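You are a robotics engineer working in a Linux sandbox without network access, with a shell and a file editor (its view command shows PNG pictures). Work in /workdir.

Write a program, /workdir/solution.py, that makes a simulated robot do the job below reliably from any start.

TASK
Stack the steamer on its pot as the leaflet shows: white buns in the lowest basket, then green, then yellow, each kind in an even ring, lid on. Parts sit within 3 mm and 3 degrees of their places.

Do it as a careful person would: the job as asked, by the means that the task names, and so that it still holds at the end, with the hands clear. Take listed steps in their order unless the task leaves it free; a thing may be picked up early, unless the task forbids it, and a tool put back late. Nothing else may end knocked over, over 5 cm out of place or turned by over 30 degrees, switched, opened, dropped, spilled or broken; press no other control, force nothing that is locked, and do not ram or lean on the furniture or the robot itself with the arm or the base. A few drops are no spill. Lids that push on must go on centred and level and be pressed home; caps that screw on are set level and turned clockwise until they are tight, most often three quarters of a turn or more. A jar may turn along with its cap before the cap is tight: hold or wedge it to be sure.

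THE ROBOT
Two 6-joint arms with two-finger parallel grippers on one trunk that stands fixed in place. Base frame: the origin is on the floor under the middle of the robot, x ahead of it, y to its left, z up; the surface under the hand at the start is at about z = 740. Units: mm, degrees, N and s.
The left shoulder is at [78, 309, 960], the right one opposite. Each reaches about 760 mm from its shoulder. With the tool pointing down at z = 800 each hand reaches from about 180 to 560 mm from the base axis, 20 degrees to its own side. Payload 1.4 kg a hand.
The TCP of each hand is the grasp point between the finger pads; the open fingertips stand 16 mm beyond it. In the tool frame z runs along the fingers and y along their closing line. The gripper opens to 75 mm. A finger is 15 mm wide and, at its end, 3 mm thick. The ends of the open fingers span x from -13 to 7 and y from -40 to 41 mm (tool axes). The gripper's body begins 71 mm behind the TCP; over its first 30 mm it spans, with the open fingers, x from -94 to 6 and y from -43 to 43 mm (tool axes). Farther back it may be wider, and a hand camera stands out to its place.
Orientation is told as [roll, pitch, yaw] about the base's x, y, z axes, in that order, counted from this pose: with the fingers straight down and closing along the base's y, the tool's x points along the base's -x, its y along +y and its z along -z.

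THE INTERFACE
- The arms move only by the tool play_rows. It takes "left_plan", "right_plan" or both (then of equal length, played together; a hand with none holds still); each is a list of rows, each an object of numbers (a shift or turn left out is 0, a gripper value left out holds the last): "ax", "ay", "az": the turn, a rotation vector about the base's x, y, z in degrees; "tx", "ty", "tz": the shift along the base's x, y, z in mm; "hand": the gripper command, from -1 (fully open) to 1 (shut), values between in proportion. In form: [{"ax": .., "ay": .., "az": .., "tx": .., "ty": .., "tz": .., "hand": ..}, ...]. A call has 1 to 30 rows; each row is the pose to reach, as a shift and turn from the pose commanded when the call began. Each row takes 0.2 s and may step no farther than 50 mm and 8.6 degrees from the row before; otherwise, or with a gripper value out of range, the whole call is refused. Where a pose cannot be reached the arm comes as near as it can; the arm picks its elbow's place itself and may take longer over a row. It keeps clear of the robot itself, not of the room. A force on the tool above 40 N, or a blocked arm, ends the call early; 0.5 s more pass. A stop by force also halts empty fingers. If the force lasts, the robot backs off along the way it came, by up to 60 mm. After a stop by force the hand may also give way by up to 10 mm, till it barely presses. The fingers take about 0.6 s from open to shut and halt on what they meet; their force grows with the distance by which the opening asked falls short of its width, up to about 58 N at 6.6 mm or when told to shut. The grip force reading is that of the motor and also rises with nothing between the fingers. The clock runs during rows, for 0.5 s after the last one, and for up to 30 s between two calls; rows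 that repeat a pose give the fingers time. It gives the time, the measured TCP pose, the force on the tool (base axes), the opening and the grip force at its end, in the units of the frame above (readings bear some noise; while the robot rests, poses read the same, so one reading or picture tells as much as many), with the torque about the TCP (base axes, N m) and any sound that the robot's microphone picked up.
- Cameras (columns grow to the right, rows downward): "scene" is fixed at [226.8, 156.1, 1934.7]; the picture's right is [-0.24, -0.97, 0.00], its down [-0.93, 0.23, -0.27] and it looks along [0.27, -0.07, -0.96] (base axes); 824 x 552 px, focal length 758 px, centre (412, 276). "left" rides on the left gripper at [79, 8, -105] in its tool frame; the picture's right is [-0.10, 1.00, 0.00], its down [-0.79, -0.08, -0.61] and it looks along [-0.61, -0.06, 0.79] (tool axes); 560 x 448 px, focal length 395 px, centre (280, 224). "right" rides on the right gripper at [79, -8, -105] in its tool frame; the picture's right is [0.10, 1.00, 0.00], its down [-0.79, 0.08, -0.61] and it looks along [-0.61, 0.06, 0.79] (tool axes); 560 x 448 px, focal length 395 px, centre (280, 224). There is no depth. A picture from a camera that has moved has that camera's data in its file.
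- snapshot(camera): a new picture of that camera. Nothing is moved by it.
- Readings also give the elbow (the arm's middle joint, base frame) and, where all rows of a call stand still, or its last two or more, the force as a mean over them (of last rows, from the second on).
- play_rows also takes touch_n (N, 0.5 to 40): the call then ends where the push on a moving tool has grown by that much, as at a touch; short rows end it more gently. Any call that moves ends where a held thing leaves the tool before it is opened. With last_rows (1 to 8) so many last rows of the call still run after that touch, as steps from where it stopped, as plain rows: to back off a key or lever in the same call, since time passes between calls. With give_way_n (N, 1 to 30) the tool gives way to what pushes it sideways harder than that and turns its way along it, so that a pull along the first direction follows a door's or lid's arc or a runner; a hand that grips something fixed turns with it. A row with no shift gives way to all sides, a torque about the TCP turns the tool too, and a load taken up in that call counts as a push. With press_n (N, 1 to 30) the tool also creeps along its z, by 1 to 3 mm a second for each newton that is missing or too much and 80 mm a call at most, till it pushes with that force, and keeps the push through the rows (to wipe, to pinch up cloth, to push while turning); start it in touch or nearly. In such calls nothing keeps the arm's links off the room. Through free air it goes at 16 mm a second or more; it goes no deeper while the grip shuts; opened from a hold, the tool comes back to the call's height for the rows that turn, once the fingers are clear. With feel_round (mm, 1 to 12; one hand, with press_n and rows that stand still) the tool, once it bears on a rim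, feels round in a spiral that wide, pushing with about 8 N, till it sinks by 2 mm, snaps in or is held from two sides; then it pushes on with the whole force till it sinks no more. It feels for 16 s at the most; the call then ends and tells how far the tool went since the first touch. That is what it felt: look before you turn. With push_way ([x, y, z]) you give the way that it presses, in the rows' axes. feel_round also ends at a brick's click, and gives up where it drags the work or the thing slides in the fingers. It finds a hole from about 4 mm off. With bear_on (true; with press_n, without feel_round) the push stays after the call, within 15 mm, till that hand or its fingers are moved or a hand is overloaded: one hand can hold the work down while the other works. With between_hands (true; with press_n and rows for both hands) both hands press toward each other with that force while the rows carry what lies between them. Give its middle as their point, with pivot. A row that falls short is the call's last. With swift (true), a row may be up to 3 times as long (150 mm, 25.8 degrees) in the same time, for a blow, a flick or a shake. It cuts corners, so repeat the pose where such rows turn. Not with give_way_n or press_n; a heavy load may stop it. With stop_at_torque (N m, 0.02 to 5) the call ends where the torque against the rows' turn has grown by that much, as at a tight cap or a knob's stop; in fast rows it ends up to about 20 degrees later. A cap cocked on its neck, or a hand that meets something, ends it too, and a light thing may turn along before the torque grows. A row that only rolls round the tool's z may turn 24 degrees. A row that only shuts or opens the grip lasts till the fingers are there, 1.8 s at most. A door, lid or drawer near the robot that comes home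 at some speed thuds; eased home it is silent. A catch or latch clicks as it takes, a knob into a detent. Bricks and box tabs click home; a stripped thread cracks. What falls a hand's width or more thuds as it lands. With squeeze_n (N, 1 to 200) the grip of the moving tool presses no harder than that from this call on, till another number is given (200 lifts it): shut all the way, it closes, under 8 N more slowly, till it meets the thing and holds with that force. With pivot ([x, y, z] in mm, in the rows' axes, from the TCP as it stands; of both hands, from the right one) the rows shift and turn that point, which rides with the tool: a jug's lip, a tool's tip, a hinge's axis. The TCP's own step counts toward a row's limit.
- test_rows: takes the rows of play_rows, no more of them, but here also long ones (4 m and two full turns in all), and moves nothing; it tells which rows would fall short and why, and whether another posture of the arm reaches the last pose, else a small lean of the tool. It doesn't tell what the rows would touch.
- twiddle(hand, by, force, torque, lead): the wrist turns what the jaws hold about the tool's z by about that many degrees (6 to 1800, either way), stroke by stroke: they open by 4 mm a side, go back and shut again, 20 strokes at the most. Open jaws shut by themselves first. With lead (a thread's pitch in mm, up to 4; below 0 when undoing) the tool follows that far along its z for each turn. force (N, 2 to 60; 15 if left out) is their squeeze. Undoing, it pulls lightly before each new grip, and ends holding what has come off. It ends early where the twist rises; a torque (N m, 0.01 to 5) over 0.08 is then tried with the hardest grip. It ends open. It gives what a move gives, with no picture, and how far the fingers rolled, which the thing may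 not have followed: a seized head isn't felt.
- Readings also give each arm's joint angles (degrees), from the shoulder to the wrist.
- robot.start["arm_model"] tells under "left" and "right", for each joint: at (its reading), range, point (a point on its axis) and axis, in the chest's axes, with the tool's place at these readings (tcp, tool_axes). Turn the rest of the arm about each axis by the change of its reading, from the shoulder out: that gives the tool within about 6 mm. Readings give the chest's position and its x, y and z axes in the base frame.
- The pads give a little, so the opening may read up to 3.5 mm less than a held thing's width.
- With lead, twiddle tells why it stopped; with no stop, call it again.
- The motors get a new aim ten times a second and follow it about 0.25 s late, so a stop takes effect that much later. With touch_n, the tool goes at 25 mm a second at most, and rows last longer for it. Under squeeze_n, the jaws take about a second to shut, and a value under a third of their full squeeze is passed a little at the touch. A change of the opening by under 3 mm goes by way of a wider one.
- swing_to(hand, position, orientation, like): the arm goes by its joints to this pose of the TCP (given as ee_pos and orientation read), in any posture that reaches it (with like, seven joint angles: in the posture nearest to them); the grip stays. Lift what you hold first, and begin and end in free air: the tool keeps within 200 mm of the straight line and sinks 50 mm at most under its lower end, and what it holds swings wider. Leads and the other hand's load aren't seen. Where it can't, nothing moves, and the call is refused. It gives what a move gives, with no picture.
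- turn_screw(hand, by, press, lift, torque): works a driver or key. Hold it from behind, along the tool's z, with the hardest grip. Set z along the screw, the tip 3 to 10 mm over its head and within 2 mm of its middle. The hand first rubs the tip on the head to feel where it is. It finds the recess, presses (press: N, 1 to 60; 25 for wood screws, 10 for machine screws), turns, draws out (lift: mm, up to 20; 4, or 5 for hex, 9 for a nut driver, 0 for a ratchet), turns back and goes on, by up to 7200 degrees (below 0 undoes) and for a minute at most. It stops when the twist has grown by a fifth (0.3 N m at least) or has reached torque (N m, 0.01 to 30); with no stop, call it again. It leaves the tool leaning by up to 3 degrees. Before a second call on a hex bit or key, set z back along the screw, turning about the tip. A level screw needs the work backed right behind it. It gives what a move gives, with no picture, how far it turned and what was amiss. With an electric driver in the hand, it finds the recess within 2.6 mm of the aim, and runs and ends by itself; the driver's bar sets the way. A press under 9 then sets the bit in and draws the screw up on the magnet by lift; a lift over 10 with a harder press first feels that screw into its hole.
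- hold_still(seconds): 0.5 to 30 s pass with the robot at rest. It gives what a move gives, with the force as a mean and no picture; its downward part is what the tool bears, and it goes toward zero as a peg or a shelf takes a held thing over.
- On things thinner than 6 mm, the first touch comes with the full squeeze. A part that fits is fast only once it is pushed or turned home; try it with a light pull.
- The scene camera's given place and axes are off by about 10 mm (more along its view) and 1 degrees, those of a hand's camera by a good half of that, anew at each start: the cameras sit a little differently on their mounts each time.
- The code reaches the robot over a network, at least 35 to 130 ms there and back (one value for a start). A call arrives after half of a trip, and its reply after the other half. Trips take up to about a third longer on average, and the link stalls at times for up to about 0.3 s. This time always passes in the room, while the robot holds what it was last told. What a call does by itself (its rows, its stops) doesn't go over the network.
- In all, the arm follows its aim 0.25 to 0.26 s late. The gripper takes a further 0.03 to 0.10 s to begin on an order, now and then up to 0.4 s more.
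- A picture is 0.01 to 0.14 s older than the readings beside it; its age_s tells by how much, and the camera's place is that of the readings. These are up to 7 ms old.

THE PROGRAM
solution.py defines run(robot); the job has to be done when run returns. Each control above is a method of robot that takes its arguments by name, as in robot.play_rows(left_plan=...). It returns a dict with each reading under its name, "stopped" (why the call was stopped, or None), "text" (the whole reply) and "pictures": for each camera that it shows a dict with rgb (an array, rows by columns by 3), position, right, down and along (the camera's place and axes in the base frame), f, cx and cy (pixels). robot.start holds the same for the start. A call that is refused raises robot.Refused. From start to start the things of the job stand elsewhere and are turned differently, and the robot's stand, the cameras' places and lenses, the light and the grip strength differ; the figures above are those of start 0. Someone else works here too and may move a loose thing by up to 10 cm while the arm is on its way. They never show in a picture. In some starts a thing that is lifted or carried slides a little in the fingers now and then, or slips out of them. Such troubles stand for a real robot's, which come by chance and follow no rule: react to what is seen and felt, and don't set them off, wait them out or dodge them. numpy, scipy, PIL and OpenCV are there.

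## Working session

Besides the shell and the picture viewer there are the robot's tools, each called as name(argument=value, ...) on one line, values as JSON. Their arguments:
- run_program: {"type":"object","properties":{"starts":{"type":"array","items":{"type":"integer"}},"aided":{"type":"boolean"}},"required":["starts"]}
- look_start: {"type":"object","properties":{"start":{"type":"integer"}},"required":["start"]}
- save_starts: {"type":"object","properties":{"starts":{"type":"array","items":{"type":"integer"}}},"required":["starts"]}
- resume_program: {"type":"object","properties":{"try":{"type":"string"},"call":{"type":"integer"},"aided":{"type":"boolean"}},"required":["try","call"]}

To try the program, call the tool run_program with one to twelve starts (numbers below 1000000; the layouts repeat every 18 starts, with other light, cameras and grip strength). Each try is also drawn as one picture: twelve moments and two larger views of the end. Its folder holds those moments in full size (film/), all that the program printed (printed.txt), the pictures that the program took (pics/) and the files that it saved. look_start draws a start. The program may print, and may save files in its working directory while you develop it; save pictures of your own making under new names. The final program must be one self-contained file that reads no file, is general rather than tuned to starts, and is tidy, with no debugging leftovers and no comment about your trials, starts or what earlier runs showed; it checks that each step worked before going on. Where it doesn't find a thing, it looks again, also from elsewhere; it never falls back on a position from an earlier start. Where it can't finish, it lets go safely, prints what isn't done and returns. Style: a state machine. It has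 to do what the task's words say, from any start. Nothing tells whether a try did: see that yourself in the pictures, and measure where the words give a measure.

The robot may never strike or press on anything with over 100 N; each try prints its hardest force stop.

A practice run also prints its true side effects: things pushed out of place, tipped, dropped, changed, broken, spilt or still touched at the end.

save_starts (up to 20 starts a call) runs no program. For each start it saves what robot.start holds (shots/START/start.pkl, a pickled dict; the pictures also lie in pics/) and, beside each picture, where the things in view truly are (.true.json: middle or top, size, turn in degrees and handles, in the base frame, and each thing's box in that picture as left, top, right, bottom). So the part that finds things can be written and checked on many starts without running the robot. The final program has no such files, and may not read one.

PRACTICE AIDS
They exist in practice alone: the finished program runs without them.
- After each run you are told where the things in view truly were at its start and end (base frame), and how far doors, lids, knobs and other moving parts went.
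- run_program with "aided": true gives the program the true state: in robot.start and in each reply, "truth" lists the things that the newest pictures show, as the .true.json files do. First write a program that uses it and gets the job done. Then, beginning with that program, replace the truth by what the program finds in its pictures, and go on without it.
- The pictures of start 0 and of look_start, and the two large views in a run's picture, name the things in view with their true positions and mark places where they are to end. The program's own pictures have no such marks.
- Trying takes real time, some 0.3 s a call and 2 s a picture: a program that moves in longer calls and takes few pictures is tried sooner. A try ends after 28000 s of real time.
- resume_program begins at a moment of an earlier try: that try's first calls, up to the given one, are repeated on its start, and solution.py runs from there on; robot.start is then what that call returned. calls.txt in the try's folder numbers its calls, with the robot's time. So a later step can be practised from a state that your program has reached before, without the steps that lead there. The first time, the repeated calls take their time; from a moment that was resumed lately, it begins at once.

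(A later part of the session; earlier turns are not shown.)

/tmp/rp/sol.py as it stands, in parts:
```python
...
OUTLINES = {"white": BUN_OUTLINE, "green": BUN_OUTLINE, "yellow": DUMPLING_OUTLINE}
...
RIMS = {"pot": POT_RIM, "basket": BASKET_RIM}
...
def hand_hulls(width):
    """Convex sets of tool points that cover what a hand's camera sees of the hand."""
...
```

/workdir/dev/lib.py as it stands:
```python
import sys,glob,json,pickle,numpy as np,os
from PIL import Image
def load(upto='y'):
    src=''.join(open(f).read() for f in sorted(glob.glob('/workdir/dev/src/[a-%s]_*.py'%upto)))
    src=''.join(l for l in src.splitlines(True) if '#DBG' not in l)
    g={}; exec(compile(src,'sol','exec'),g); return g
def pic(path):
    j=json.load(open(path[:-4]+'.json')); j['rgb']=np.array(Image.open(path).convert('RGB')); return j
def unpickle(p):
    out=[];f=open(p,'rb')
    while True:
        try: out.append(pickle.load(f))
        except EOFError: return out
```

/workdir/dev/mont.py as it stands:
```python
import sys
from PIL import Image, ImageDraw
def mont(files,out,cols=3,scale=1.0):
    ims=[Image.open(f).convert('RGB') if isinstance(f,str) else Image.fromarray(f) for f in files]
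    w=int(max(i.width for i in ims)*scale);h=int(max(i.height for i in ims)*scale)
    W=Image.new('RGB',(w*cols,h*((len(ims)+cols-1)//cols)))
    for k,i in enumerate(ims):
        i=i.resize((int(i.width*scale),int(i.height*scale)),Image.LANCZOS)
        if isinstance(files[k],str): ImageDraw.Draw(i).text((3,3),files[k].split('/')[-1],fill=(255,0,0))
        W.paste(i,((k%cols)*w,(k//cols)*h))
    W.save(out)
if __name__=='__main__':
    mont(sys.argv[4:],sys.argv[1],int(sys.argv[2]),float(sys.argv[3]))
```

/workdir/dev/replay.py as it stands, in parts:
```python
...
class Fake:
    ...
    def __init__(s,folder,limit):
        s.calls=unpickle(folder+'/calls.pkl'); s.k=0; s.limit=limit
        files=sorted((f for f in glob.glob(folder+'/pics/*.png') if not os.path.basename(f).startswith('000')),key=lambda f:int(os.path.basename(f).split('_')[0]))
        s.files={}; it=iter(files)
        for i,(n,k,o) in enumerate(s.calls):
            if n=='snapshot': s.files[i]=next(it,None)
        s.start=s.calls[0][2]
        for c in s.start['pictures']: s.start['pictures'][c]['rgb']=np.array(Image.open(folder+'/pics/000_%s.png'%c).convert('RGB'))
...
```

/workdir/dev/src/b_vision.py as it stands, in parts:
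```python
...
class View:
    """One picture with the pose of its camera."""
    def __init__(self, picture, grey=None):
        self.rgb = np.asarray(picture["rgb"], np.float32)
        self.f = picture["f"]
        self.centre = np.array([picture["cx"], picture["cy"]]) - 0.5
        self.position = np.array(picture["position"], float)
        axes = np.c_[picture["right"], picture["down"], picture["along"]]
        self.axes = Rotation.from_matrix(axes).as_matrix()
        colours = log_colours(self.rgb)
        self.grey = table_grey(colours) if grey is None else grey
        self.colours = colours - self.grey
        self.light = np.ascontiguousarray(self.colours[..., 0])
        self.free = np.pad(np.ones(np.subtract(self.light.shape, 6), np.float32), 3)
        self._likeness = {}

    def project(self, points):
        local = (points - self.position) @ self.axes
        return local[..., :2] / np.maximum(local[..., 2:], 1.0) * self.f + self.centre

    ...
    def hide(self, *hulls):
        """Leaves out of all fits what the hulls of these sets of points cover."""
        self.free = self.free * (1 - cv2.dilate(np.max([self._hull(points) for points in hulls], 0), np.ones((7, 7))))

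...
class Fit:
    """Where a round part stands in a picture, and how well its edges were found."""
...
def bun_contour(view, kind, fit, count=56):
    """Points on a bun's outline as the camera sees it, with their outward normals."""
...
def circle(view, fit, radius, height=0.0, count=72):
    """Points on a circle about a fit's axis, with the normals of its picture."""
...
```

```bash
cd /workdir; sed -n '/STATE measure_pot/,$p' runs/008_start11/debug.txt | cut -c1-230 | head -150
```

```text
[23 42 15] STATE measure_pot
[26 48 15]  look left [404. 194. 928.] (-20 6 0) jump [ 0.6 -0.3 -0.9] [ 0.1  0.1 -0. ] pwggy
[26 48 15]    truth ('p', [463.0, 190.0, 815.0, -90.0], [6.2, -4.6, -0.0], -1.5)
[28 51 16]  look left [391. 199. 922.] (-20 13 0) jump [ 0.5 -0.7 -0.3] [-0.   0.  -0.2] pbwgyg
[28 51 16]    truth ('p', [463.0, 190.0, 815.0, -90.0], [6.5, -4.8, 0.0], -1.5) ('b', [523.0, 385.0, 798.0, -40.0], [11.4, -5.9, -0.3], -1.2)
[29 55 16] LIDVIEW
[30 55 17]  look left [525. 537. 871.] (-60 -0 12) jump [ 1.  -0.4  1.5] [-0.3 -0.4 -0.1] b
[30 55 17]    truth ('b', [523.0, 385.0, 798.0, -40.0], [11.7, -6.0, -0.3], -1.2)
[31 58 17] LIDVIEW
[32 58 17]  look left [525. 547. 833.] (-60 20 12) jump [-0.2  0.5 -0.9] [0.  0.1 0. ] b
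[32 58 17]    truth ('b', [523.0, 385.0, 798.0, -40.0], [11.7, -6.1, -0.3], -1.2)
[33 60 18] LIDVIEW
[34 60 18]  look left [522. 551. 823.] (-60 34 13) jump [ 0.1 -0.3 -0.4] [-0.1 -0.1  0. ] b
[34 60 18]    truth ('b', [523.0, 385.0, 798.0, -40.0], [11.6, -6.0, -0.3], -1.2)
[35 64 18] LIDVIEW
[36 64 19]  look left [459. 591. 914.] (-50 20 12) jump [ 0.2 -0.   0.1] [ 0. -0. -0.] bb
[36 64 19]    truth ('b', [523.0, 385.0, 798.0, -40.0], [11.7, -6.1, -0.3], -1.2) ('b', [357.0, 385.0, 798.0, -90.0], [11.1, -1.9, -0.1], -1.2)
[37 69 19] LIDVIEW
[38 69 19]  look left [517. 506. 885.] (90 5 -15) jump [0. 0. 0.] [0. 0. 0.] 
[39 75 19] LIDVIEW
[40 75 20]  look left [487. 590. 863.] (-60 25 15) jump [-0.1  0.1 -0.1] [0. 0. 0.] b
[40 75 20]    truth ('b', [523.0, 385.0, 798.0, -40.0], [11.7, -6.1, -0.3], -1.2)
[41 81 20] LIDVIEW
[42 81 20]  look left [533. 502. 847.] (100 25 -16) jump [0. 0. 0.] [0. 0. 0.] 
[42 81 20] STATE choose
[42 81 21] CHOSEN left basket [368.1 383.2 797.9] tool (0 20 0) goal [469.7 185.1 863. ] -1.536530969133992
[42 81 21] STATE take
[45 87 21]  look left [362. 450. 838.] (0 20 -0) jump [-1.  -0.4  0.1] [-0.   0.1 -0. ] bbb
[45 87 21]    truth ('b', [523.0, 385.0, 798.0, -40.0], [11.7, -6.1, -0.4], -1.2) ('b', [357.0, 385.0, 798.0, -90.0], [11.2, -2.0, -0.1], -1.4) ('b', [357.0, 551.0, 798.0, -65.0], [14.7, -1.8, -0.1], -1.5)
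[46 89 21]   slide [ -0.2  -0.1 -25. ] [ 0.   0.  -0.1] err [-0.  -0.2  1.6] lag [-1.3 -0.3 -3.4]
[47 90 21]   slide [ -0.1   0.2 -16.7] [-0.1  0.1 -0. ] err [-0.1  0.3 -1.1] lag [-1.1 -0.7 -2.3]
[48 91 21]   slide [ 0.1 -0.3 -6.9] [ 0.   0.1 -0.1] err [-0.3 -0.9 -0.2] lag [-0.8  0.3 -2.1]
[48 91 21]   before grip [361.6 449.1 790.4] (-0 20 -0) w 22.1 0.0 F [-4.7, -1.4, 2.0] lag [-0.8  0.3 -2.1]
[49 92 21]   gripped [360.9 449.5 789.5] (-0 20 -0) w 6.4 47.5 F [0.5, 0.2, 0.0] lag [-0.1 -0.1 -1.2] ('held', [368.2, 383.0, 797.9])
[50 93 21]   slide [ 0.1 -0.  26.2] [ 0. -0.  0.] err [-2.8 -0.7 -4.8] lag [2.7 0.7 3.6]
[51 93 22]   hold basket [ -9.7 -66.5  -5.2] fit [ -7.7 -66.8  -8.2] tilt [-0.5  0.4  0. ] 0.75 0.33 6.4
[51 93 22]   hold yaw -1.4050479531869278 swung -2.496947475559125 slats -0.5799794946933616
[51 93 22]  look left [359. 447. 811.] (0 19 -1) jump [ 0.1 -0.3 -0.5] [-0.1  0.1 -0. ] b
[51 93 22]    truth ('b', [357.0, 551.0, 798.0, -65.0], [15.3, -2.3, 0.2], -1.6)
[51 93 22] STATE set_down
[51 93 22]   set-down yaw -1.6054358419559438 clear 22.0 tool (0 20 0)
[53 97 22]   hold basket [ -7.7 -66.8  -8.2] fit [ -4.5 -62.7 -13.3] tilt [0.2 1.5 0. ] 0.74 0.33 6.4
[53 97 22]   hold yaw -1.8941493975796286 swung -4.26278255145283 slats 0.2741645977677649
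[53 97 23]  look left [465. 254. 881.] (-0 20 0) jump [0.2 0.3 0.2] [ 0.  -0.1  0.1] b
[53 97 23]    truth ('b', [523.0, 385.0, 798.0, -40.0], [12.2, -6.4, -0.5], -1.3)
[54 99 23]   slide [  5.8  -5.9 -22.9] [-0.3 -1.5 -0.1] err [ 0.1 -0.2  0.1] lag [ 0.5 -1.6 -1.6]
[54 99 23]   above seat [470.9 247.4 858.1] (-0 21 0) w 6.4 47.3 F [0.4, 0.8, 1.8] lag [ 0.5 -1.6 -1.6] ('held', [470.2, 184.6, 871.9])
[55 99 23]   slide [-0.1  0.2 -6.1] [-0.2 -0.3 -0.1] err [ 3.9 -1.4  5.1] lag [-3.5 -0.2 -6.7]
[56 100 23]   slide [-4.   1.3 -8.1] [0. 1. 0.] err [ 3.7 -0.6  7.3] lag [ -7.3   0.3 -14. ]
[56 100 23]   before release [474.5 247.  856.4] (0 23 0) w 6.4 47.2 F [2.0, 0.6, 8.5] lag [ -7.3   0.3 -14. ] [ 3.6 -0.6  7.4] ('held', [473.5, 184.2, 870.4])
[57 101 23]   released [472.9 247.4 853.6] (0 22 0) w 22.2 0.1 F [0.8, -0.9, 1.9] lag [ -5.7  -0.1 -11.2] ('held', [472.1, 184.7, 867.5])
[58 102 23]   slide [ 1.6 -0.3 14.8] [-0.  -0.4 -0. ] err [ -7.5   0.4 -14.4] lag [ 1.9 -0.3  3.1]
[59 104 23]   slide [ 7.6 -0.2 28.3] [-0.2 -2.   0. ] err [ 1.9 -0.9  1.3] lag [-0.   0.6  1.8]
[59 104 23] STATE check
[62 109 23]    surprise basket [473.5 184.2 870.4] [ 2.4 -0.8 -4.1] 110 [-0.125  0.055  0.991]
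[62 109 23]  look left [458. 200. 949.] (69 -8 -12) jump [-0.5 -0.5  0.6] [-0.4  0.  -0.1] bb
[62 109 23]    truth ('b', [523.0, 385.0, 798.0, -40.0], [11.6, -5.9, -0.4], -1.3) ('b', [472.0, 187.0, 855.0, -92.0], [3.7, -3.4, 11.6], -0.8)
[62 109 23] CHECK basket True [ 6.2 -1.6  3.6] -1.2573414037650394 [-0.125  0.055  0.991]
[62 109 23] STATE choose
[62 109 23] CHOSEN left basket [475.7 183.6 866.6] tool (-5 27 -3) goal [469.5 185.2 863. ] -1.5317827714125145
[62 109 23] STATE take
[65 116 24]  look left [478. 252. 904.] (-5 28 -3) jump [0.2 0.2 0. ] [ 0. -0.  0.] bb
[65 116 24]    truth ('b', [523.0, 385.0, 798.0, -40.0], [11.7, -6.0, -0.4], -1.3) ('b', [472.0, 187.0, 855.0, -92.0], [3.5, -3.8, 11.3], -0.9)
[66 118 24]   slide [ -0.3  -1.9 -25.9] [ 0.3  0.4 -0.1] err [0.4 0.1 0.6] lag [-0.4 -1.2 -3.1]
[67 119 24]   slide [ -0.4  -0.1 -15.6] [-0.1 -0.2 -0.1] err [ 0.5 -0.1  0.9] lag [-1.  -1.1 -4. ]
[68 120 24]   slide [-0.5  0.  -8.9] [-0. -0. -0.] err [-0.9 -0.1 -0.5] lag [-0.1 -1.  -3.5]
[68 120 24]   before grip [476.5 249.9 854.9] (-5 27 -3) w 21.9 0.1 F [2.7, 0.3, 0.3] lag [-0.1 -1.  -3.5]
[69 121 24]   gripped [476.5 249.2 853.7] (-5 27 -3) w 6.0 38.1 F [-0.2, -0.1, 0.8] lag [-0.1 -0.3 -2.3] ('held', [475.5, 183.2, 866.3])
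[70 122 24]   slide [ 0.   0.1 26. ] [ 0.  0. -0.] err [-4.3  1.1 -9.3] lag [ 4.3 -1.3  7. ]
[71 122 24]   hold basket [-10.1 -66.1  -5.9] fit [ -8.1 -64.5  -9.9] tilt [-0.7  0.9 -0.1] 0.67 0.31 6.0
[71 122 24]   hold yaw -2.872896972029574 swung -2.7265031522474885 slats -0.001541885659264608
[71 122 25]  look left [472. 251. 870.] (-5 26 -2) jump [-0.4  0.1 -0.3] [ 0.   0.1 -0. ] b
[71 122 25]    truth ('b', [523.0, 385.0, 798.0, -40.0], [11.6, -5.9, -0.4], -1.2)
[71 122 25] STATE set_down
[71 122 25]   set-down yaw -1.5383601344897007 clear 21.0 tool (-5 21 1)
[73 124 25]   hold basket [ -8.1 -64.5  -9.9] fit [ -8.2 -64.6  -9.8] tilt [-0.1 -0.   0. ] 0.72 0.33 6.0
[73 124 25]   hold yaw -1.6650694835279771 swung 0.09560045980629184 slats -0.0035899379267902987
[73 124 26]  look left [468. 253. 877.] (-5 20 1) jump [0.  0.4 0. ] [ 0.1 -0.   0.1] b
[73 124 26]    truth ('b', [523.0, 385.0, 798.0, -40.0], [11.6, -6.0, -0.4], -1.2)
[74 126 26]   slide [  3.1  -2.7 -15.6] [-0.2 -0.6  0.1] err [ 2.8 -1.   2.8] lag [ 0.5 -1.4 -1.4]
[75 126 26]   slide [-2.8  0.9 -2.8] [-0.2  0.2  0.1] err [-0.7 -0.1 -2.4] lag [ 1.2 -1.2  1. ]
[76 127 26]   slide [0.7 0.1 2.4] [-0.  -0.  -0.3] err [-1.7  0.1 -2.2] lag [ 2.9 -1.3  3.1]
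[77 128 26]   slide [ 1.7 -0.1  2.2] [-0.1 -0.3  0.1] err [-1.2  0.5 -2. ] lag [ 4.1 -1.8  5.1]
[78 129 26]   slide [ 1.2 -0.5  2. ] [-0.1 -0.2 -0. ] err [0.4 0.6 0.4] lag [ 3.7 -2.3  4.6]
[79 130 26]   slide [-0.4 -0.6 -0.4] [-0. -0. -0.] err [ 0.6 -0.5  0.5] lag [ 3.1 -1.8  4.1]
[79 130 26]   above seat [471.4 249.5 861.5] (-5 21 1) w 6.0 38.7 F [0.8, 0.0, -2.8] lag [ 3.1 -1.8  4.1] ('held', [470.1, 184.6, 872.5])
[80 130 26]   slide [-0.6  0.5 -6.5] [-0.   0.   0.1] err [ 1.6 -0.8  3.5] lag [ 1.4 -1.   0.6]
[81 131 26]   slide [-1.7  0.8 -6.5] [0.  0.5 0.1] err [ 2.2 -1.4  4.6] lag [-0.9  0.4 -4. ]
[82 132 26]   slide [-2.3  1.4 -4.5] [0.2 0.8 0.1] err [2.3 0.4 4.4] lag [-3.2 -0.  -8.3]
[82 132 26]   before release [473.1 250.4 856.3] (-5 22 1) w 6.0 38.5 F [0.5, -0.6, 3.5] lag [-3.2 -0.  -8.3] [2.1 0.4 4.7] ('held', [471.7, 185.6, 867.7])
[83 133 26]   released [473.  250.3 856.2] (-5 22 1) w 22.0 0.2 F [1.0, 0.0, 1.7] lag [-3.1  0.1 -8.2] ('held', [471.6, 185.5, 867.6])
[84 134 26]   slide [ 0.1  0.2 12.1] [ 0.  0. -0.] err [ -5.8   0.9 -11.2] lag [ 2.8 -0.7  3. ]
[85 135 26]   slide [ 5.9 -0.7 25.2] [-0.1 -1.6 -0.1] err [ 1.1 -1.1 -0. ] lag [1.7 0.4 3. ]
[85 135 26] STATE check
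[88 140 26]    surprise basket [471.7 185.6 867.7] [-0.3  0.  -2.3] 43 [-0.063  0.046  0.997]
[88 140 27]  look left [457. 202. 946.] (70 -8 -12) jump [-0.  -0.4  0.4] [-0.2 -0.1 -0. ] bb
[88 140 27]    truth ('b', [523.0, 385.0, 798.0, -40.0], [11.4, -5.7, -0.4], -1.2) ('b', [466.0, 188.0, 859.0, -92.0], [5.5, -3.1, 7.0], -0.8)
[88 140 27] CHECK basket True [ 2.  -0.4  3. ] -1.2471862754689766 [-0.064  0.049  0.997]
[88 140 27] STATE choose
[88 140 27] CHOSEN left basket [471.5 184.9 866. ] tool (-24 25 -1) goal [469.5 185.3 863. ] -1.5058870354932126
[88 140 27] STATE take
[91 148 28]  look left [440. 126. 911.] (-23 25 -1) jump [0.9 0.  0.3] [-0.  -0.1  0. ] bwygywg
[91 148 28]    truth ('b', [466.0, 188.0, 859.0, -92.0], [5.6, -3.9, 7.1], -0.9)
[92 149 28]   slide [ -1.2  -1.2 -28.8] [ 0.3  0.5 -0.1] err [ 0.4 -0.1 -2.1] lag [-0.8  0.2 -3.7]
[93 150 28]   slide [ -0.4  -0.  -13. ] [-0.1 -0.4 -0. ] err [-0.3  0.  -0.6] lag [-0.5  0.1 -3.1]
[94 151 28]   slide [ 0.3 -0.1 -7.5] [-0.1  0.1  0.1] err [-0.7  0.   0.1] lag [ 0.2  0.1 -3.3]
[94 151 28]   before grip [438.4 125.1 859.7] (-24 25 -1) w 21.8 0.1 F [0.6, 0.4, 1.0] lag [ 0.2  0.1 -3.3]
[95 152 28]   gripped [437.8 125.8 857.4] (-24 24 -1) w 6.3 49.1 F [0.4, 0.2, -1.3] lag [ 0.8 -0.6 -1. ] ('held', [471.6, 184.1, 866.1])
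[96 153 28]   slide [ 0.1  0.2 26. ] [ 0.  0. -0.] err [-2.7  1.3 -6.6] lag [ 3.5 -1.8  5.6]
[97 153 28]   hold basket [-10.7  66.8  -5.8] fit [-11.1  62.4  -8.9] tilt [3.3 2.7 0. ] 0.64 0.34 6.3
[97 153 28]   hold yaw -2.792735646073762 swung 0.3484729152290811 slats 2.6941612625566336
[97 153 29]  look left [434. 127. 876.] (-24 23 -1) jump [-0.7 -0.2 -0.4] [ 0.   0.1 -0.1] ygwy
[97 153 29] STATE set_down
[97 153 29]   set-down yaw -1.59530316662268 clear 21.5 tool (-25 24 -2)
[99 155 29]   hold basket [-11.1  62.4  -8.9] fit [-12.8  62.2  -7.4] tilt [ 0.5 -0.2 -0. ] 0.64 0.34 6.3
[99 155 29]   hold yaw -1.661422410372315 swung -2.003569172185962 slats 0.7169349493256334
[99 155 29]  look left [434. 131. 876.] (-25 23 -2) jump [-0.2 -0.8 -0. ] [-0.1  0.1 -0.2] wggyy
[100 157 29]   slide [  0.2   1.7 -13.6] [-0.7 -0.5 -0.5] err [-0.5 -0.9  1.7] lag [2.9 0.6 0.5]
[101 158 29]   slide [ 0.5  0.9 -1.7] [ 0.1  0.2 -0.2] err [ 0.2 -0.7 -0.6] lag [2.7 1.3 1.1]
[102 159 29]   slide [-0.2  0.7  0.6] [ 0.2 -0.1  0.2] err [ 0.4 -0.5 -0.3] lag [2.3 1.7 1.4]
[103 159 29]   slide [-0.4  0.5  0.3] [0.2 0.1 0.2] err [ 0.4 -0.5 -0.2] lag [1.9 2.2 1.6]
[104 160 29]   slide [-0.4  0.5  0.2] [0.2 0.1 0.1] err [0.2 0.2 0.5] lag [1.7 2.  1.1]
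[104 160 29]   above seat [434.9 132.7 862.9] (-25 23 -2) w 6.3 49.5 F [-1.6, 0.7, -0.4] lag [1.7 2.  1.1] ('held', [470.4, 185.0, 872.4])
[105 161 29]   slide [-0.2 -0.2 -6.5] [-0.1 -0.2  0. ] err [ 1.9 -0.6  4.5] lag [-0.2  2.6 -3.4]
[106 162 29]   slide [-1.9  0.5 -7.5] [ 0.2  0.3 -0.1] err [ 2.3 -2.3  3.5] lag [-2.7  4.8 -6.9]
[107 163 29]   slide [-2.4  2.2 -3.5] [0.4 1.1 0. ] err [ 2.4 -2.5  3.2] lag [ -5.2   7.2 -10.1]
[107 163 29]   before release [437.1 130.  856.6] (-25 25 -2) w 6.3 49.4 F [-3.1, 0.0, 3.3] lag [ -5.2   7.2 -10.1] [ 2.3 -2.4  3.4] ('held', [472.4, 182.4, 866.4])
[108 164 29]   released [438.  133.8 856.5] (-25 24 -2) w 22.2 0.0 F [-2.2, -0.5, 2.4] lag [-6.   3.4 -9.9] ('held', [473.0, 186.4, 866.3])
[109 165 29]   slide [-0.8 -3.7 12.2] [-0.1 -0.  -0.4] err [-4.9  4.5 -9.7] lag [-0.9 -1.  -0.2]
[110 166 29]   slide [ 5.1 -4.3 23.7] [-1.  -1.5 -0. ] err [-1.9  1.1 -3.9] lag [ 1.1 -2.1  3.7]
[110 166 29] STATE check
[113 171 30]    surprise basket [472.4 182.4 866.4] [-0.8  2.9 -0.5] 28 [-0.062 -0.006  0.998]
[113 171 30]  look left [459. 199. 945.] (70 -8 -12) jump [ 0.1 -0.2  0.2] [-0. -0.  0.] bb
[113 171 30]    truth ('b', [523.0, 385.0, 798.0, -40.0], [12.3, -6.6, -0.4], -1.3) ('b', [466.0, 191.0, 861.0, -93.0], [5.6, -5.8, 4.9], -0.9)
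[113 171 30] CHECK basket True [1.5 0.5 3. ] -2.2616772292641087 [-0.062 -0.006  0.998]
[113 171 30] STATE choose
[113 171 30] CHOSEN left basket [471.6 185.2 865.9] tool (-6 24 1) goal [470.1 184.7 863. ] -1.6068366215632952
[113 171 30] STATE take
[116 178 31]  look left [474. 254. 909.] (-6 24 1) jump [0.1 0.3 0. ] [ 0.  -0.   0.1] bb
[116 178 31]    truth ('b', [523.0, 385.0, 798.0, -40.0], [12.4, -6.6, -0.4], -1.4) ('b', [466.0, 191.0, 861.0, -93.0], [5.5, -5.9, 4.7], -0.9)
[117 180 31]   slide [ -1.2  -1.5 -27. ] [-0.   0.4 -0.2] err [-1.4  0.9  0.8] lag [ 0.4 -1.7 -4.5]
[118 181 31]   slide [  1.4  -1.  -15.8] [-0.1  0.1 -0.2] err [ 0.2 -0.2 -1.1] lag [ 0.2 -1.4 -3.4]
[119 182 31]   slide [-0.2  0.2 -6.9] [-0.1 -0.3  0.2] err [ 0.4  1.1 -0.5] lag [-0.2 -2.5 -2.9]
[120 182 31]   slide [-0.4 -1.1  0.5] [-0.  -0.1 -0.1] err [-0.  -0.6 -0.6] lag [-0.2 -1.9 -2.3]
[120 182 31]   before grip [472.6 251.8 858.2] (-6 23 1) w 21.7 0.1 F [0.2, 0.5, -0.4] lag [-0.2 -1.9 -2.3]
[121 184 31]   gripped [471.4 252.  856.6] (-6 23 1) w 6.2 37.5 F [0.8, 0.1, 0.3] lag [ 1.1 -2.1 -0.7] ('held', [471.5, 185.1, 865.7])
[122 185 31]   slide [-0.   0.1 26. ] [ 0.  0. -0.] err [-2.9 -0.4 -7. ] lag [ 4.1 -1.6  6.3]
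[123 185 31]   hold basket [-10.4 -66.5  -6.3] fit [ -7.4 -64.  -11.6] tilt [-0.5  1.7 -0. ] 0.67 0.33 6.2
[123 185 31]   hold yaw -4.078753406246405 swung -3.9461607638321254 slats 1.093564047476093
[123 185 32]  look left [468. 252. 875.] (-6 22 1) jump [-0.7  0.3 -0.4] [0.  0.1 0.1] b
```

```bash
cd /workdir; cat > dev/show.py <<'E'
"""python3 dev/show.py run cols scale call call ... : pictures with the believed things drawn"""
import sys; sys.path.insert(0,'/workdir/dev')
from lib import *
from mont import mont
import cv2
G=load(); globals().update({k:v for k,v in G.items() if k[0]!='_'})
def files(folder):
    calls=unpickle(folder+'/calls.pkl')
    fs=sorted((f for f in glob.glob(folder+'/pics/*.png') if not os.path.basename(f).startswith('000')),key=lambda f:int(os.path.basename(f).split('_')[0]))
    return dict(zip([i for i,c in enumerate(calls) if c[0]=='snapshot'],fs))
def getview(folder,call,mask=True):
    F=files(folder); V={v['call']:v for v in unpickle(folder+'/views.pkl')}[call]
    v=View(pic(F[call]),V['grey']); v.position,v.axes=V['position'],V['axes']
    if mask: v.hide(*[V['pose'][0]+h@V['pose'][1].T for h in hand_hulls(V['width'])])
    return v,V
def dots(im,px,col,r=1):
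    for p in px:
        if abs(p).max()<5000: cv2.circle(im,(int(p[0]*16),int(p[1]*16)),r*16,col,-1,cv2.LINE_AA,4)
def draw(folder,call,marks=True):
    v,V=getview(folder,call); im=v.rgb.astype(np.uint8).copy()
    T=list(V['things'])
    if V['hold']: T.append((V['hold']['kind'],V['pose'][0]+V['pose'][1]@V['hold']['middle'],0,V['pose'][1]@V['hold']['axes'][:,2],False))
    for k,m,y,a,st in T if marks else []:
        f=Fit(m,a)
        if (m-v.position)@v.axes[:,2]<20: continue
        if k in OUTLINES: dots(im,v.project(bun_contour(v,k,f,24)[0]),(255,0,0))
        else:
            for r in RIMS.get(k,(70,)):
                P=circle(v,f,r)[0]; dots(im,v.project(P[(P-v.position)@v.axes[:,2]>5]),(0,0,255))
    cv2.putText(im,str(call),(5,20),0,0.7,(255,0,0),2)
    return im
if __name__=='__main__':
    a=[x for x in sys.argv[4:] if x!='raw']
    mont([draw(sys.argv[1],int(c),'raw' not in sys.argv) for c in a],'/tmp/m.png',int(sys.argv[2]),float(sys.argv[3]))
E
python3 dev/show.py runs/008_start11 3 0.9 45 51 53 62 71 73
```

```text
(no output)
```

View /tmp/m.png

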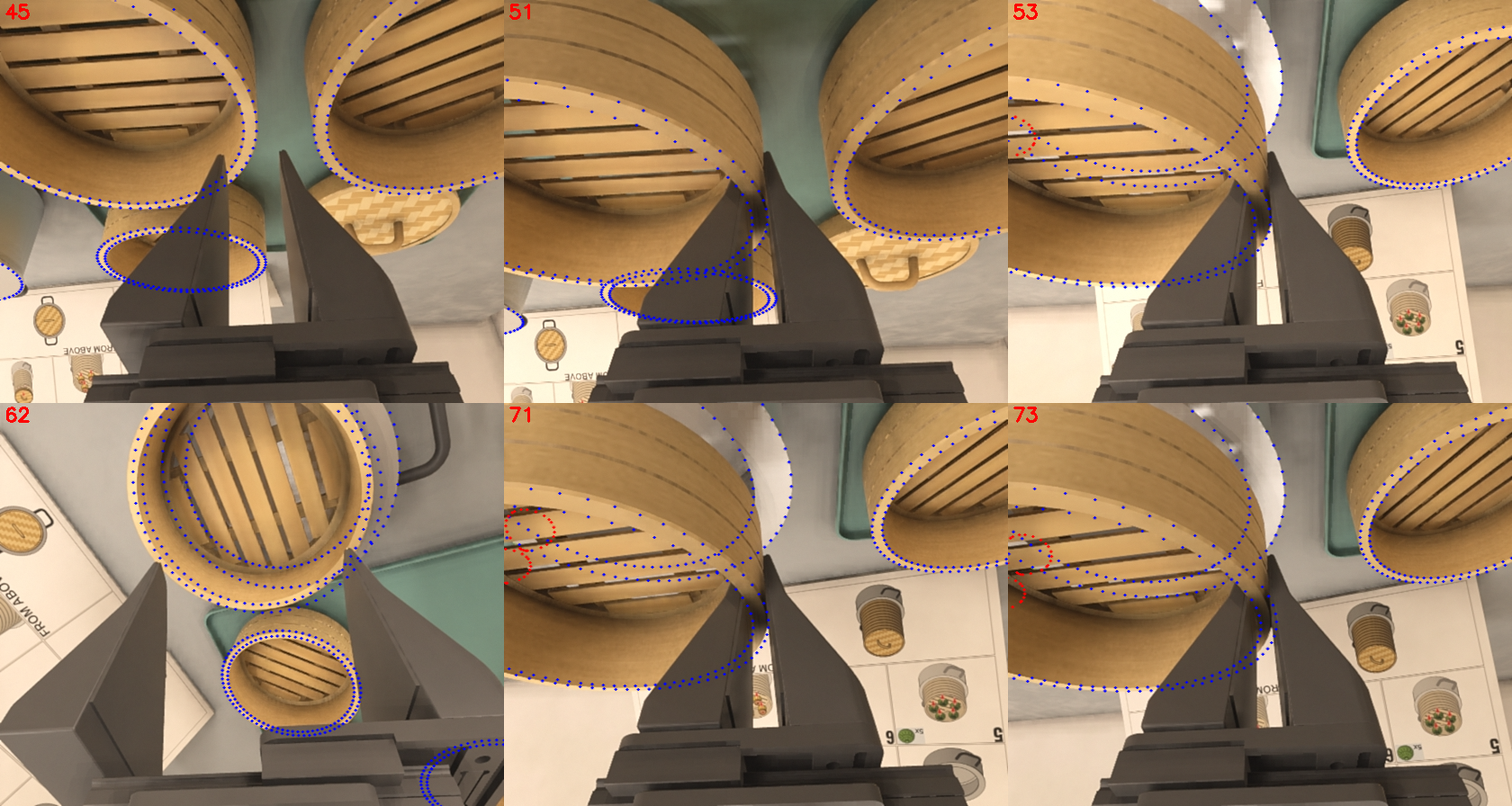

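```bash
cd /workdir; sed -n '/^\[123 185/,$p' runs/008_start11/debug.txt | grep -v "truth ('b', \[523" | cut -c1-200 | head -130
```

```text
[123 185 31]   hold basket [-10.4 -66.5  -6.3] fit [ -7.4 -64.  -11.6] tilt [-0.5  1.7 -0. ] 0.67 0.33 6.2
[123 185 31]   hold yaw -4.078753406246405 swung -3.9461607638321254 slats 1.093564047476093
[123 185 32]  look left [468. 252. 875.] (-6 22 1) jump [-0.7  0.3 -0.4] [0.  0.1 0.1] b
[123 185 32] STATE set_down
[123 185 32]   set-down yaw -1.59373779398291 clear 19.4 tool (-5 21 1)
[125 187 32]   hold basket [ -7.4 -64.  -11.6] fit [ -5.9 -63.6 -12.8] tilt [-0. -0. -0.] 0.8 0.32 6.2
[125 187 32]   hold yaw -1.7749576057436403 swung -1.6466214076729102 slats -0.007742185829670234
[125 187 33]  look left [470. 251. 875.] (-5 21 1) jump [ 0.3 -0.   0.3] [-0.  -0.1  0. ] b
[126 189 33]   slide [  4.8  -2.7 -16.2] [-0.4 -0.1  0.2] err [2.1 0.7 2.9] lag [ 1.3 -2.9 -1.2]
[127 189 33]   slide [-2.  -0.7 -2.9] [-0.1  0.  -0.4] err [ 0.4  0.4 -0.6] lag [ 0.9 -3.3 -0.6]
[128 190 33]   slide [-0.4 -0.4  0.6] [-0.1  0.  -0.1] err [ 0.6  0.1 -0.6] lag [ 0.2 -3.4 -0. ]
[129 191 33]   slide [-0.6 -0.1  0.6] [-0.1  0.1 -0.1] err [ 0.2  0.  -0.7] lag [-0.  -3.4  0.6]
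[129 191 33]   above seat [474.7 248.4 858. ] (-5 21 1) w 6.2 37.4 F [-0.1, 0.5, -0.3] lag [-0.  -3.4  0.6] ('held', [470.2, 184.8, 871.4])
[130 192 33]   slide [-0.2 -0.  -5.3] [0.1 0.  0.1] err [ 1.4 -0.9  4.5] lag [-1.4 -2.6 -3.9]
[131 193 33]   slide [-1.4  0.8 -7.5] [0.  0.3 0.1] err [ 3.9 -0.8  7.2] lag [ -5.4  -1.8 -11. ]
[131 193 33]   before release [478.4 247.6 856.8] (-5 22 0) w 6.2 36.9 F [1.5, 0.3, 5.3] lag [ -5.4  -1.8 -11. ] [ 3.7 -0.7  7.5] ('held', [473.8, 184.0, 870.5])
[132 194 33]   released [476.1 247.5 853.7] (-5 22 0) w 22.0 0.1 F [0.5, 0.1, 1.3] lag [-3.  -1.7 -7.9] ('held', [471.4, 184.0, 867.5])
[133 195 33]   slide [ 2.4  0.2 15.1] [ 0.1 -0.3  0. ] err [-3.7 -0.7 -8.3] lag [ 0.7 -1.   0.4]
[134 196 33]   slide [ 3.8  0.8 22.3] [-0.  -1.3  0. ] err [ 0.3  0.3 -2.8] lag [ 0.5 -1.2  3.2]
[134 196 33] STATE check
[137 201 33]    surprise basket [473.8 184.  870.5] [ 0.2 -0.3 -4.5] 129 [-0.132  0.059  0.99 ]
[137 201 34]  look left [461. 200. 950.] (69 -8 -12) jump [ 0.1 -0.5  0.4] [-0.2 -0.1 -0. ] bb
[137 201 34] CHECK basket True [ 4.  -1.1  3.4] -1.5316186788177788 [-0.132  0.059  0.99 ]
[137 201 34] STATE choose
[137 201 34] CHOSEN left basket [474.  183.8 866.3] tool (-24 28 0) goal [470.  184.9 863. ] -1.565451396114003
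[137 201 34] STATE take
[140 208 35]  look left [444. 125. 908.] (-24 29 0) jump [ 0.3 -0.   0. ] [ 0. -0.  0.] bggwyy
[140 208 35]    truth ('b', [470.0, 187.0, 854.0, -92.0], [4.1, -3.3, 12.3], -1.1)
[141 210 35]   slide [ -1.8  -0.4 -26.4] [ 0.1  0.2 -0.2] err [-0.7  0.8 -0.5] lag [-1.  -0.6 -3. ]
[142 211 35]   slide [  0.7  -0.9 -14.5] [ 0.   0.1 -0.2] err [ 0.4  0.3 -1.2] lag [-1.3 -0.9 -1.7]
[143 212 35]   slide [-0.4 -0.4 -6.8] [-0.  -0.4  0.2] err [ 0.4 -0.4  0.6] lag [-1.7 -0.5 -2.4]
[143 212 35]   before grip [442.5 124.1 858.8] (-24 28 0) w 21.5 0.1 F [0.2, 0.6, 0.8] lag [-1.7 -0.5 -2.4]
[144 213 35]   gripped [442.6 124.1 857.2] (-24 29 0) w 5.8 39.7 F [-0.8, 0.7, -0.7] lag [-1.9 -0.4 -0.8] ('held', [474.1, 183.7, 866.3])
[145 214 35]   slide [ 0.   0.2 26. ] [ 0.  0. -0.] err [-4.6  1.8 -8. ] lag [ 2.8 -2.1  7.2]
[146 214 35]   hold basket [-8.3 67.3 -5.7] fit [-10.5  67.1  -4.8] tilt [ 1.8 -0.3  0.1] 0.81 0.33 5.8
[146 214 35]   hold yaw -3.0072057165761708 swung -2.056016080492725 slats -0.9915284636675779
[146 214 35]  look left [438. 126. 875.] (-24 27 0) jump [-0.3 -0.  -0.3] [ 0.   0.1 -0. ] ygwgy
[146 214 35] STATE set_down
[146 214 35]   set-down yaw -1.5914827225390087 clear 26.1 tool (-21 21 -2)
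[148 216 35]   hold basket [-10.5  67.1  -4.8] fit [-10.8  67.3  -4.3] tilt [-0.1 -0.2 -0. ] 0.73 0.33 5.8
[148 216 36]   hold yaw -1.8353016074716326 swung -0.3576571958408863 slats -0.2827828268667645
[148 216 36]  look left [434. 125. 881.] (-21 20 -2) jump [-0.5 -0.7 -0. ] [-0.1  0.1 -0.2] ygwy
[149 218 36]   slide [  3.9  -0.3 -14.8] [-0.1 -0.2  0.7] err [ 2.5 -1.2  2.9] lag [ 1.1  0.7 -1. ]
[150 219 36]   slide [-2.5  1.1 -2.9] [0.4 0.1 0.2] err [-1.2 -1.  -1.5] lag [2.3 1.7 0.6]
[151 220 36]   slide [1.2 1.  1.5] [ 0.1 -0.2  0.1] err [-1.   1.2 -2.2] lag [3.4 0.6 2.8]
[152 220 36]   slide [ 1.1 -1.2  2.2] [ 0.1 -0.4 -0.1] err [-0.5  0.4 -1.5] lag [3.9 0.2 4.3]
[153 221 36]   slide [ 0.5 -0.4  1.5] [-0.2 -0.2 -0.2] err [-0.1 -0.6 -0.4] lag [4.  0.9 4.7]
[154 222 36]   slide [0.1 0.6 0.4] [-0.1 -0.1 -0.2] err [ 1.2  1.1 -0. ] lag [ 2.8 -0.3  4.7]
[154 222 36]   above seat [439.  125.9 866. ] (-20 21 -2) w 5.8 39.4 F [-3.0, 1.0, -3.0] lag [ 2.8 -0.3  4.7] ('held', [471.2, 185.8, 872.0])
[155 223 36]   slide [-1.2 -1.2 -6. ] [-0.1 -0.  -0.3] err [ 0.9 -1.3  2.1] lag [1.8 1.  2.7]
[156 223 36]   slide [-1.   1.3 -5.1] [ 0.1  0.5 -0.1] err [0.6 0.8 3.4] lag [ 1.1  0.2 -0.7]
[157 224 36]   slide [-0.6 -0.8 -3.4] [0.3 0.2 0.1] err [ 0.2 -0.6  0.4] lag [ 0.9  0.7 -1.1]
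[157 224 36]   before release [438.  124.2 857.4] (-21 21 -2) w 5.8 39.4 F [-2.0, 1.2, -0.2] lag [ 0.9  0.7 -1.1] [ 0.4 -0.7  0.6] ('held', [470.6, 183.9, 863.6])
[158 225 36]   released [438.8 124.3 857.3] (-21 21 -2) w 21.9 0.0 F [-0.7, 0.7, 0.4] lag [ 0.1  0.6 -1. ] ('held', [471.3, 184.0, 863.4])
[159 226 36]   slide [-0.8  0.  12.1] [ 0.1  0.1 -0.1] err [-1.7  1.8 -7. ] lag [ 1.9 -1.1  6. ]
[160 227 36]   slide [ 1.8 -1.6 21. ] [-0.4 -0.9 -0.1] err [0.1 1.4 1.1] lag [ 1.8 -2.4  4.9]
[160 227 36] STATE check
[163 233 37]  look left [459. 199. 942.] (69 -7 -13) jump [ 1.2 -0.7  0.3] [-0.  -0.1 -0.1] bb
[163 233 37] CHECK basket True [-0.8 -0.1 -1.1] -0.07065118988184338 [0. 0. 1.]
[163 233 37] STATE choose
[163 233 39] CHOSEN left white [ 425.7 -155.1  757.2] tool (-168 -5 7) goal [440.5 207.4 831.4] None
[163 233 39] STATE take
[167 246 39]  look left [ 423. -152.  810.] (-168 -5 7) jump [-1.7  0.2  0.5] [-0.   0.3 -0.1] wwy
[168 247 39]   slide [  2.6  -3.  -23.2] [-0.1 -0.5 -0.1] err [-0.6 -1.4 -1.6] lag [ 1.1  0.1 -1.3]
[169 248 39]   slide [  0.5   1.3 -10.4] [0.3 0.1 0.3] err [ 0.4 -0.1  0.9] lag [ 0.7  0.1 -2.1]
[170 249 39]   slide [-0.4 -0.  -8.9] [-0.1  0.1 -0.1] err [ 1.3 -0.4 -1.2] lag [-0.6  0.5 -0.9]
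[171 250 39]   slide [-1.3  0.4  1.2] [-0.   0.2 -0.1] err [-1.2 -1.4 -1.5] lag [0.6 2.  0.5]
[172 251 39]   slide [1.2 1.5 1.4] [-0.1  0.1  0.1] err [ 0.4  0.8 -2.6] lag [0.2 1.2 3.2]
[173 252 39]   slide [-0.4 -0.8  2.6] [-0.  -0.2  0. ] err [-0.6  1.2 -0.1] lag [ 0.8 -0.1  3.3]
[174 252 39]   slide [ 0.6 -1.2  0.1] [-0.2 -0.3  0.1] err [-0.7 -0.9  0.6] lag [1.5 0.9 2.7]
[175 253 39]   slide [ 0.7  1.  -0.6] [ 0.2 -0.  -0. ] err [0.6 1.3 0.7] lag [ 0.9 -0.4  2.1]
[175 253 39]   before grip [ 425.9 -153.4  767.4] (-168 -5 7) w 50.1 0.1 F [-3.2, 4.0, -1.3] lag [ 0.9 -0.4  2.1]
[176 255 39]   gripped [ 426.  -153.6  768.5] (-168 -5 7) w 31.4 11.9 F [1.2, -3.6, 0.0] lag [ 0.8 -0.2  1. ] ('held', [426.3, -155.0, 757.0])
[177 256 39]   slide [ 0.1  0.6 40. ] [-0. -0.  0.] err [0.5 0.2 1.9] lag [ 0.3 -0.4 -0.9]
[177 256 39] STATE set_down
[177 256 39]   set-down yaw 132.0 clear 9.7 tool (-36 -5 7)
[179 262 40]   hold white [-1.1  0.  11.6] fit [-1.1  0.8  8.1] tilt [-0. -0.  0.] 0.71 0.62 31.4
[179 262 40]  look left [440. 205. 897.] (-36 -5 7) jump [ 0.2 -1.2  0.2] [-0.1 -0.1 -0.1] bwy
[179 262 40]    truth ('b', [462.0, 190.0, 862.0, -90.0], [8.2, -5.7, -0.5], -1.7)
[180 264 40]   slide [ -2.5   2.3 -27.2] [0.3 0.1 0.4] err [ 0.6 -1.1  2.2] lag [-0.8  2.1 -2.5]
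[181 265 40]   slide [ -0.6   1.  -20.9] [0.2 0.  0.2] err [-0.1 -1.1  0. ] lag [-0.8  3.2 -2.5]
[182 266 40]   slide [ 0.1  1.  -8. ] [-0.1  0.4 -0.2] err [ 0.2  0.8 -0.8] lag [-0.9  2.4 -1.7]
[183 266 40]   slide [-0.1 -0.9  0.8] [-0.2 -0.3 -0.2] err [ 0.7  0.5 -1.6] lag [-1.5  1.8 -0.1]
[184 267 40]   slide [-0.6 -0.6  1.6] [-0.2  0.  -0.3] err [-0.4  1.1 -1.5] lag [-1.1  0.7  1.4]
[185 268 40]   slide [ 0.5 -1.1  1.5] [-0.2 -0.2 -0.2] err [-1.3  1.  -0.8] lag [ 0.3 -0.2  2.1]
[186 269 40]   slide [ 1.4 -1.   0.8] [-0.1 -0.2  0.3] err [0.2 0.3 0.9] lag [ 0.1 -0.6  1.2]
[187 270 40]   slide [-0.2 -0.4 -0.9] [0.2 0.2 0. ] err [-0.2 -0.4  1. ] lag [ 0.2 -0.1  0.2]
[187 270 40]   before release [437.6 206.6 844.2] (-36 -5 7) w 31.4 12.6 F [-3.7, 1.7, -0.3] lag [ 0.2 -0.1  0.2] [-0.2 -0.5  1. ] ('held', [440.2, 207.2, 833.2])
[188 271 40]   released [437.6 206.3 844.3] (-36 -5 7) w 39.7 0.1 F [-2.2, 1.4, -1.2] lag [0.2 0.2 0.1] ('held', [440.2, 206.9, 833.3])
[189 272 40]   slide [ 0.   0.4 11.9] [ 0.1 -0.1 -0. ] err [-1.   0.5 -4.7] lag [ 1.2 -0.2  4.8]
[190 273 40]   slide [ 1.1 -0.2 46.2] [-0.1 -0.6 -0. ] err [ 0.9 -1.2  2. ] lag [0.3 0.9 2.8]
[190 273 40] STATE check
[193 276 41]  look left [458. 175. 938.] (-49 -1 12) jump [ 0.3  1.3 -0. ] [ 0.2 -0.   0.2] bgww
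[193 276 41]    truth ('b', [462.0, 190.0, 862.0, -90.0], [8.6, -5.7, -0.3], -1.8) ('w', [431.0, 212.0, 832.0, 119.0], [8.8, -4.9, 2.2])
[193 276 41] CHECK white True [-1.  -0.7  3. ] [[-1.0, -0.7, 3.0]]
[193 276 41] STATE choose
[193 276 42] CHOSEN left white [ 459.9 -267.6  753.2] tool (-48 50 -7) goal [439.4 162.9 831.2] None
[193 276 42] STATE take
[196 284 43]  look left [ 458. -261.  806.] (-48 51 -7) jump [-0.1 -0.2  0.3] [-0. -0. -0.] ww
[197 286 43]   slide [ -3.2   0.4 -25.8] [ 0.2  0.3 -0.1] err [-0.  -0.3  1.6] lag [-3.2  0.1 -6.9]
[198 287 43]   slide [ -0.1   0.2 -13.7] [ 0.4  0.4 -0.1] err [-1.2  0.3 -4.5] lag [-2.  -0.2 -2.3]
[199 288 43]   slide [ 1.2 -0.3 -3.5] [-0.2 -0.4  0.3] err [-1.4 -0.3  0.4] lag [-0.6  0.1 -2.7]
[200 289 43]   slide [ 1.4  0.3 -0.4] [-0.2 -0.3  0.1] err [ 0.6 -0.9 -1. ] lag [-1.3  1.  -1.7]
[201 290 43]   slide [-0.6  0.9  0.9] [0.4 0.5 0.1] err [-0.   0.4 -1. ] lag [-1.2  0.6 -0.7]
[202 291 43]   slide [ 0.1 -0.4  1. ] [-0.3 -0.1 -0. ] err [-0.1  0.3 -0.5] lag [-1.1  0.3 -0.1]
[202 291 43]   before grip [ 455.3 -260.3  759.3] (-48 50 -7) w 50.6 0.1 F [0.5, -1.2, -0.2] lag [-1.1  0.3 -0.1]
[203 293 43]   gripped [ 455.  -259.3  757.2] (-48 50 -7) w 32.0 10.8 F [1.3, -2.1, -0.4] lag [-0.7 -0.7  2. ] ('held', [460.4, -267.1, 753.1])
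[204 294 43]   slide [ 0.2  0.4 40. ] [ 0.  0. -0.] err [-0.6  4.1 -9.7] lag [ 0.  -4.7 11.7]
[204 294 43] STATE set_down
[204 294 43]   set-down yaw 306.0 clear 2.4 tool (-102 50 -7)
[204 294 43]   route score -11.36092664447233
[206 299 43]   hold white [-2.9  0.   9.9] fit [-1.7  0.  10.7] tilt [ 0. -0.  0.] 0.28 0.64 32.0
[206 299 44]  look left [444. 174. 890.] (-102 50 -7) jump [ 0.3  1.3 -0.6] [ 0.1 -0.1  0.1] bw
[206 299 44]    truth ('b', [462.0, 190.0, 862.0, -90.0], [8.6, -5.7, -0.2], -1.6)
[207 301 44]   slide [ -1.8  -2.6 -26.7] [-0.5  0.4  0.1] err [ 0.4  1.3 -0.4] lag [-2.  -2.4 -1.4]
[208 302 44]   slide [ -0.4  -1.4 -18.3] [ 0.1  0.2 -0.3] err [ 0.1 -0.7 -0.2] lag [-2.1 -1.7 -1.2]
[209 303 44]   slide [-0.1  0.7 -7.8] [ 0.1  0.1 -0.1] err [-1.  -0.7 -1.1] lag [-1.1 -1.  -0.1]
[210 303 44]   slide [1.  0.7 1.1] [ 0.1 -0.2  0.2] err [-1.  -0.5 -0.7] lag [-0.  -0.5  0.7]
[211 304 44]   slide [1.  0.5 0.7] [ 0.1 -0.2  0.2] err [-0.8  0.1 -0.6] lag [ 0.8 -0.6  1.3]
[212 305 44]   slide [ 0.8 -0.1  0.6] [ 0.1 -0.5 -0.2] err [ 0.1 -0.2 -0.6] lag [ 0.7 -0.4  1.9]
[212 305 44]   before release [442.6 171.5 836. ] (-101 50 -7) w 32.0 10.6 F [4.6, -0.6, -0.5] lag [ 0.7 -0.4  1.9] [ 0.1 -0.2 -0.6] ('held', [439.6, 162.5, 831.9])
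[213 306 44]   released [441.2 171.2 836.5] (-101 50 -8) w 39.6 0.0 F [1.0, 0.3, 0.1] lag [ 2.1 -0.1  1.4] ('held', [438.1, 162.2, 832.4])
[214 307 44]   slide [ 1.4  0.3 11.5] [ 0.1 -0.4 -0. ] err [ 0.9 -0.6 -2.7] lag [1.2 0.6 4.1]
[215 308 44]   slide [-0.9  0.8 44.2] [0.1 0.1 0.2] err [0.6 0.6 0.9] lag [ 0.6 -0.1  3.2]
[215 308 44] STATE check
[218 313 45]  look left [471. 185. 942.] (-130 -1 -0) jump [-0.2  0.7  0.4] [0.  0.1 0.1] bgwggww
[218 313 45]    truth ('b', [462.0, 190.0, 862.0, -90.0], [8.6, -6.0, -0.3], -1.7) ('w', [431.0, 169.0, 832.0, -52.0], [8.2, -5.6, 0.2]) ('w', [431.0, 212.0, 832.0, 119.0], [9.1, -5.6, 0.5])
[218 313 45] CHECK white True [-0.3  0.9  1. ] [[-0.3, 0.9, 1.0], [-0.7, -1.1, 1.3]]
[218 313 45] STATE choose
[218 313 46] CHOSEN left white [598.4 -17.2 753.6] tool (-6 40 0) goal [483.9 220.1 831.2] None
```

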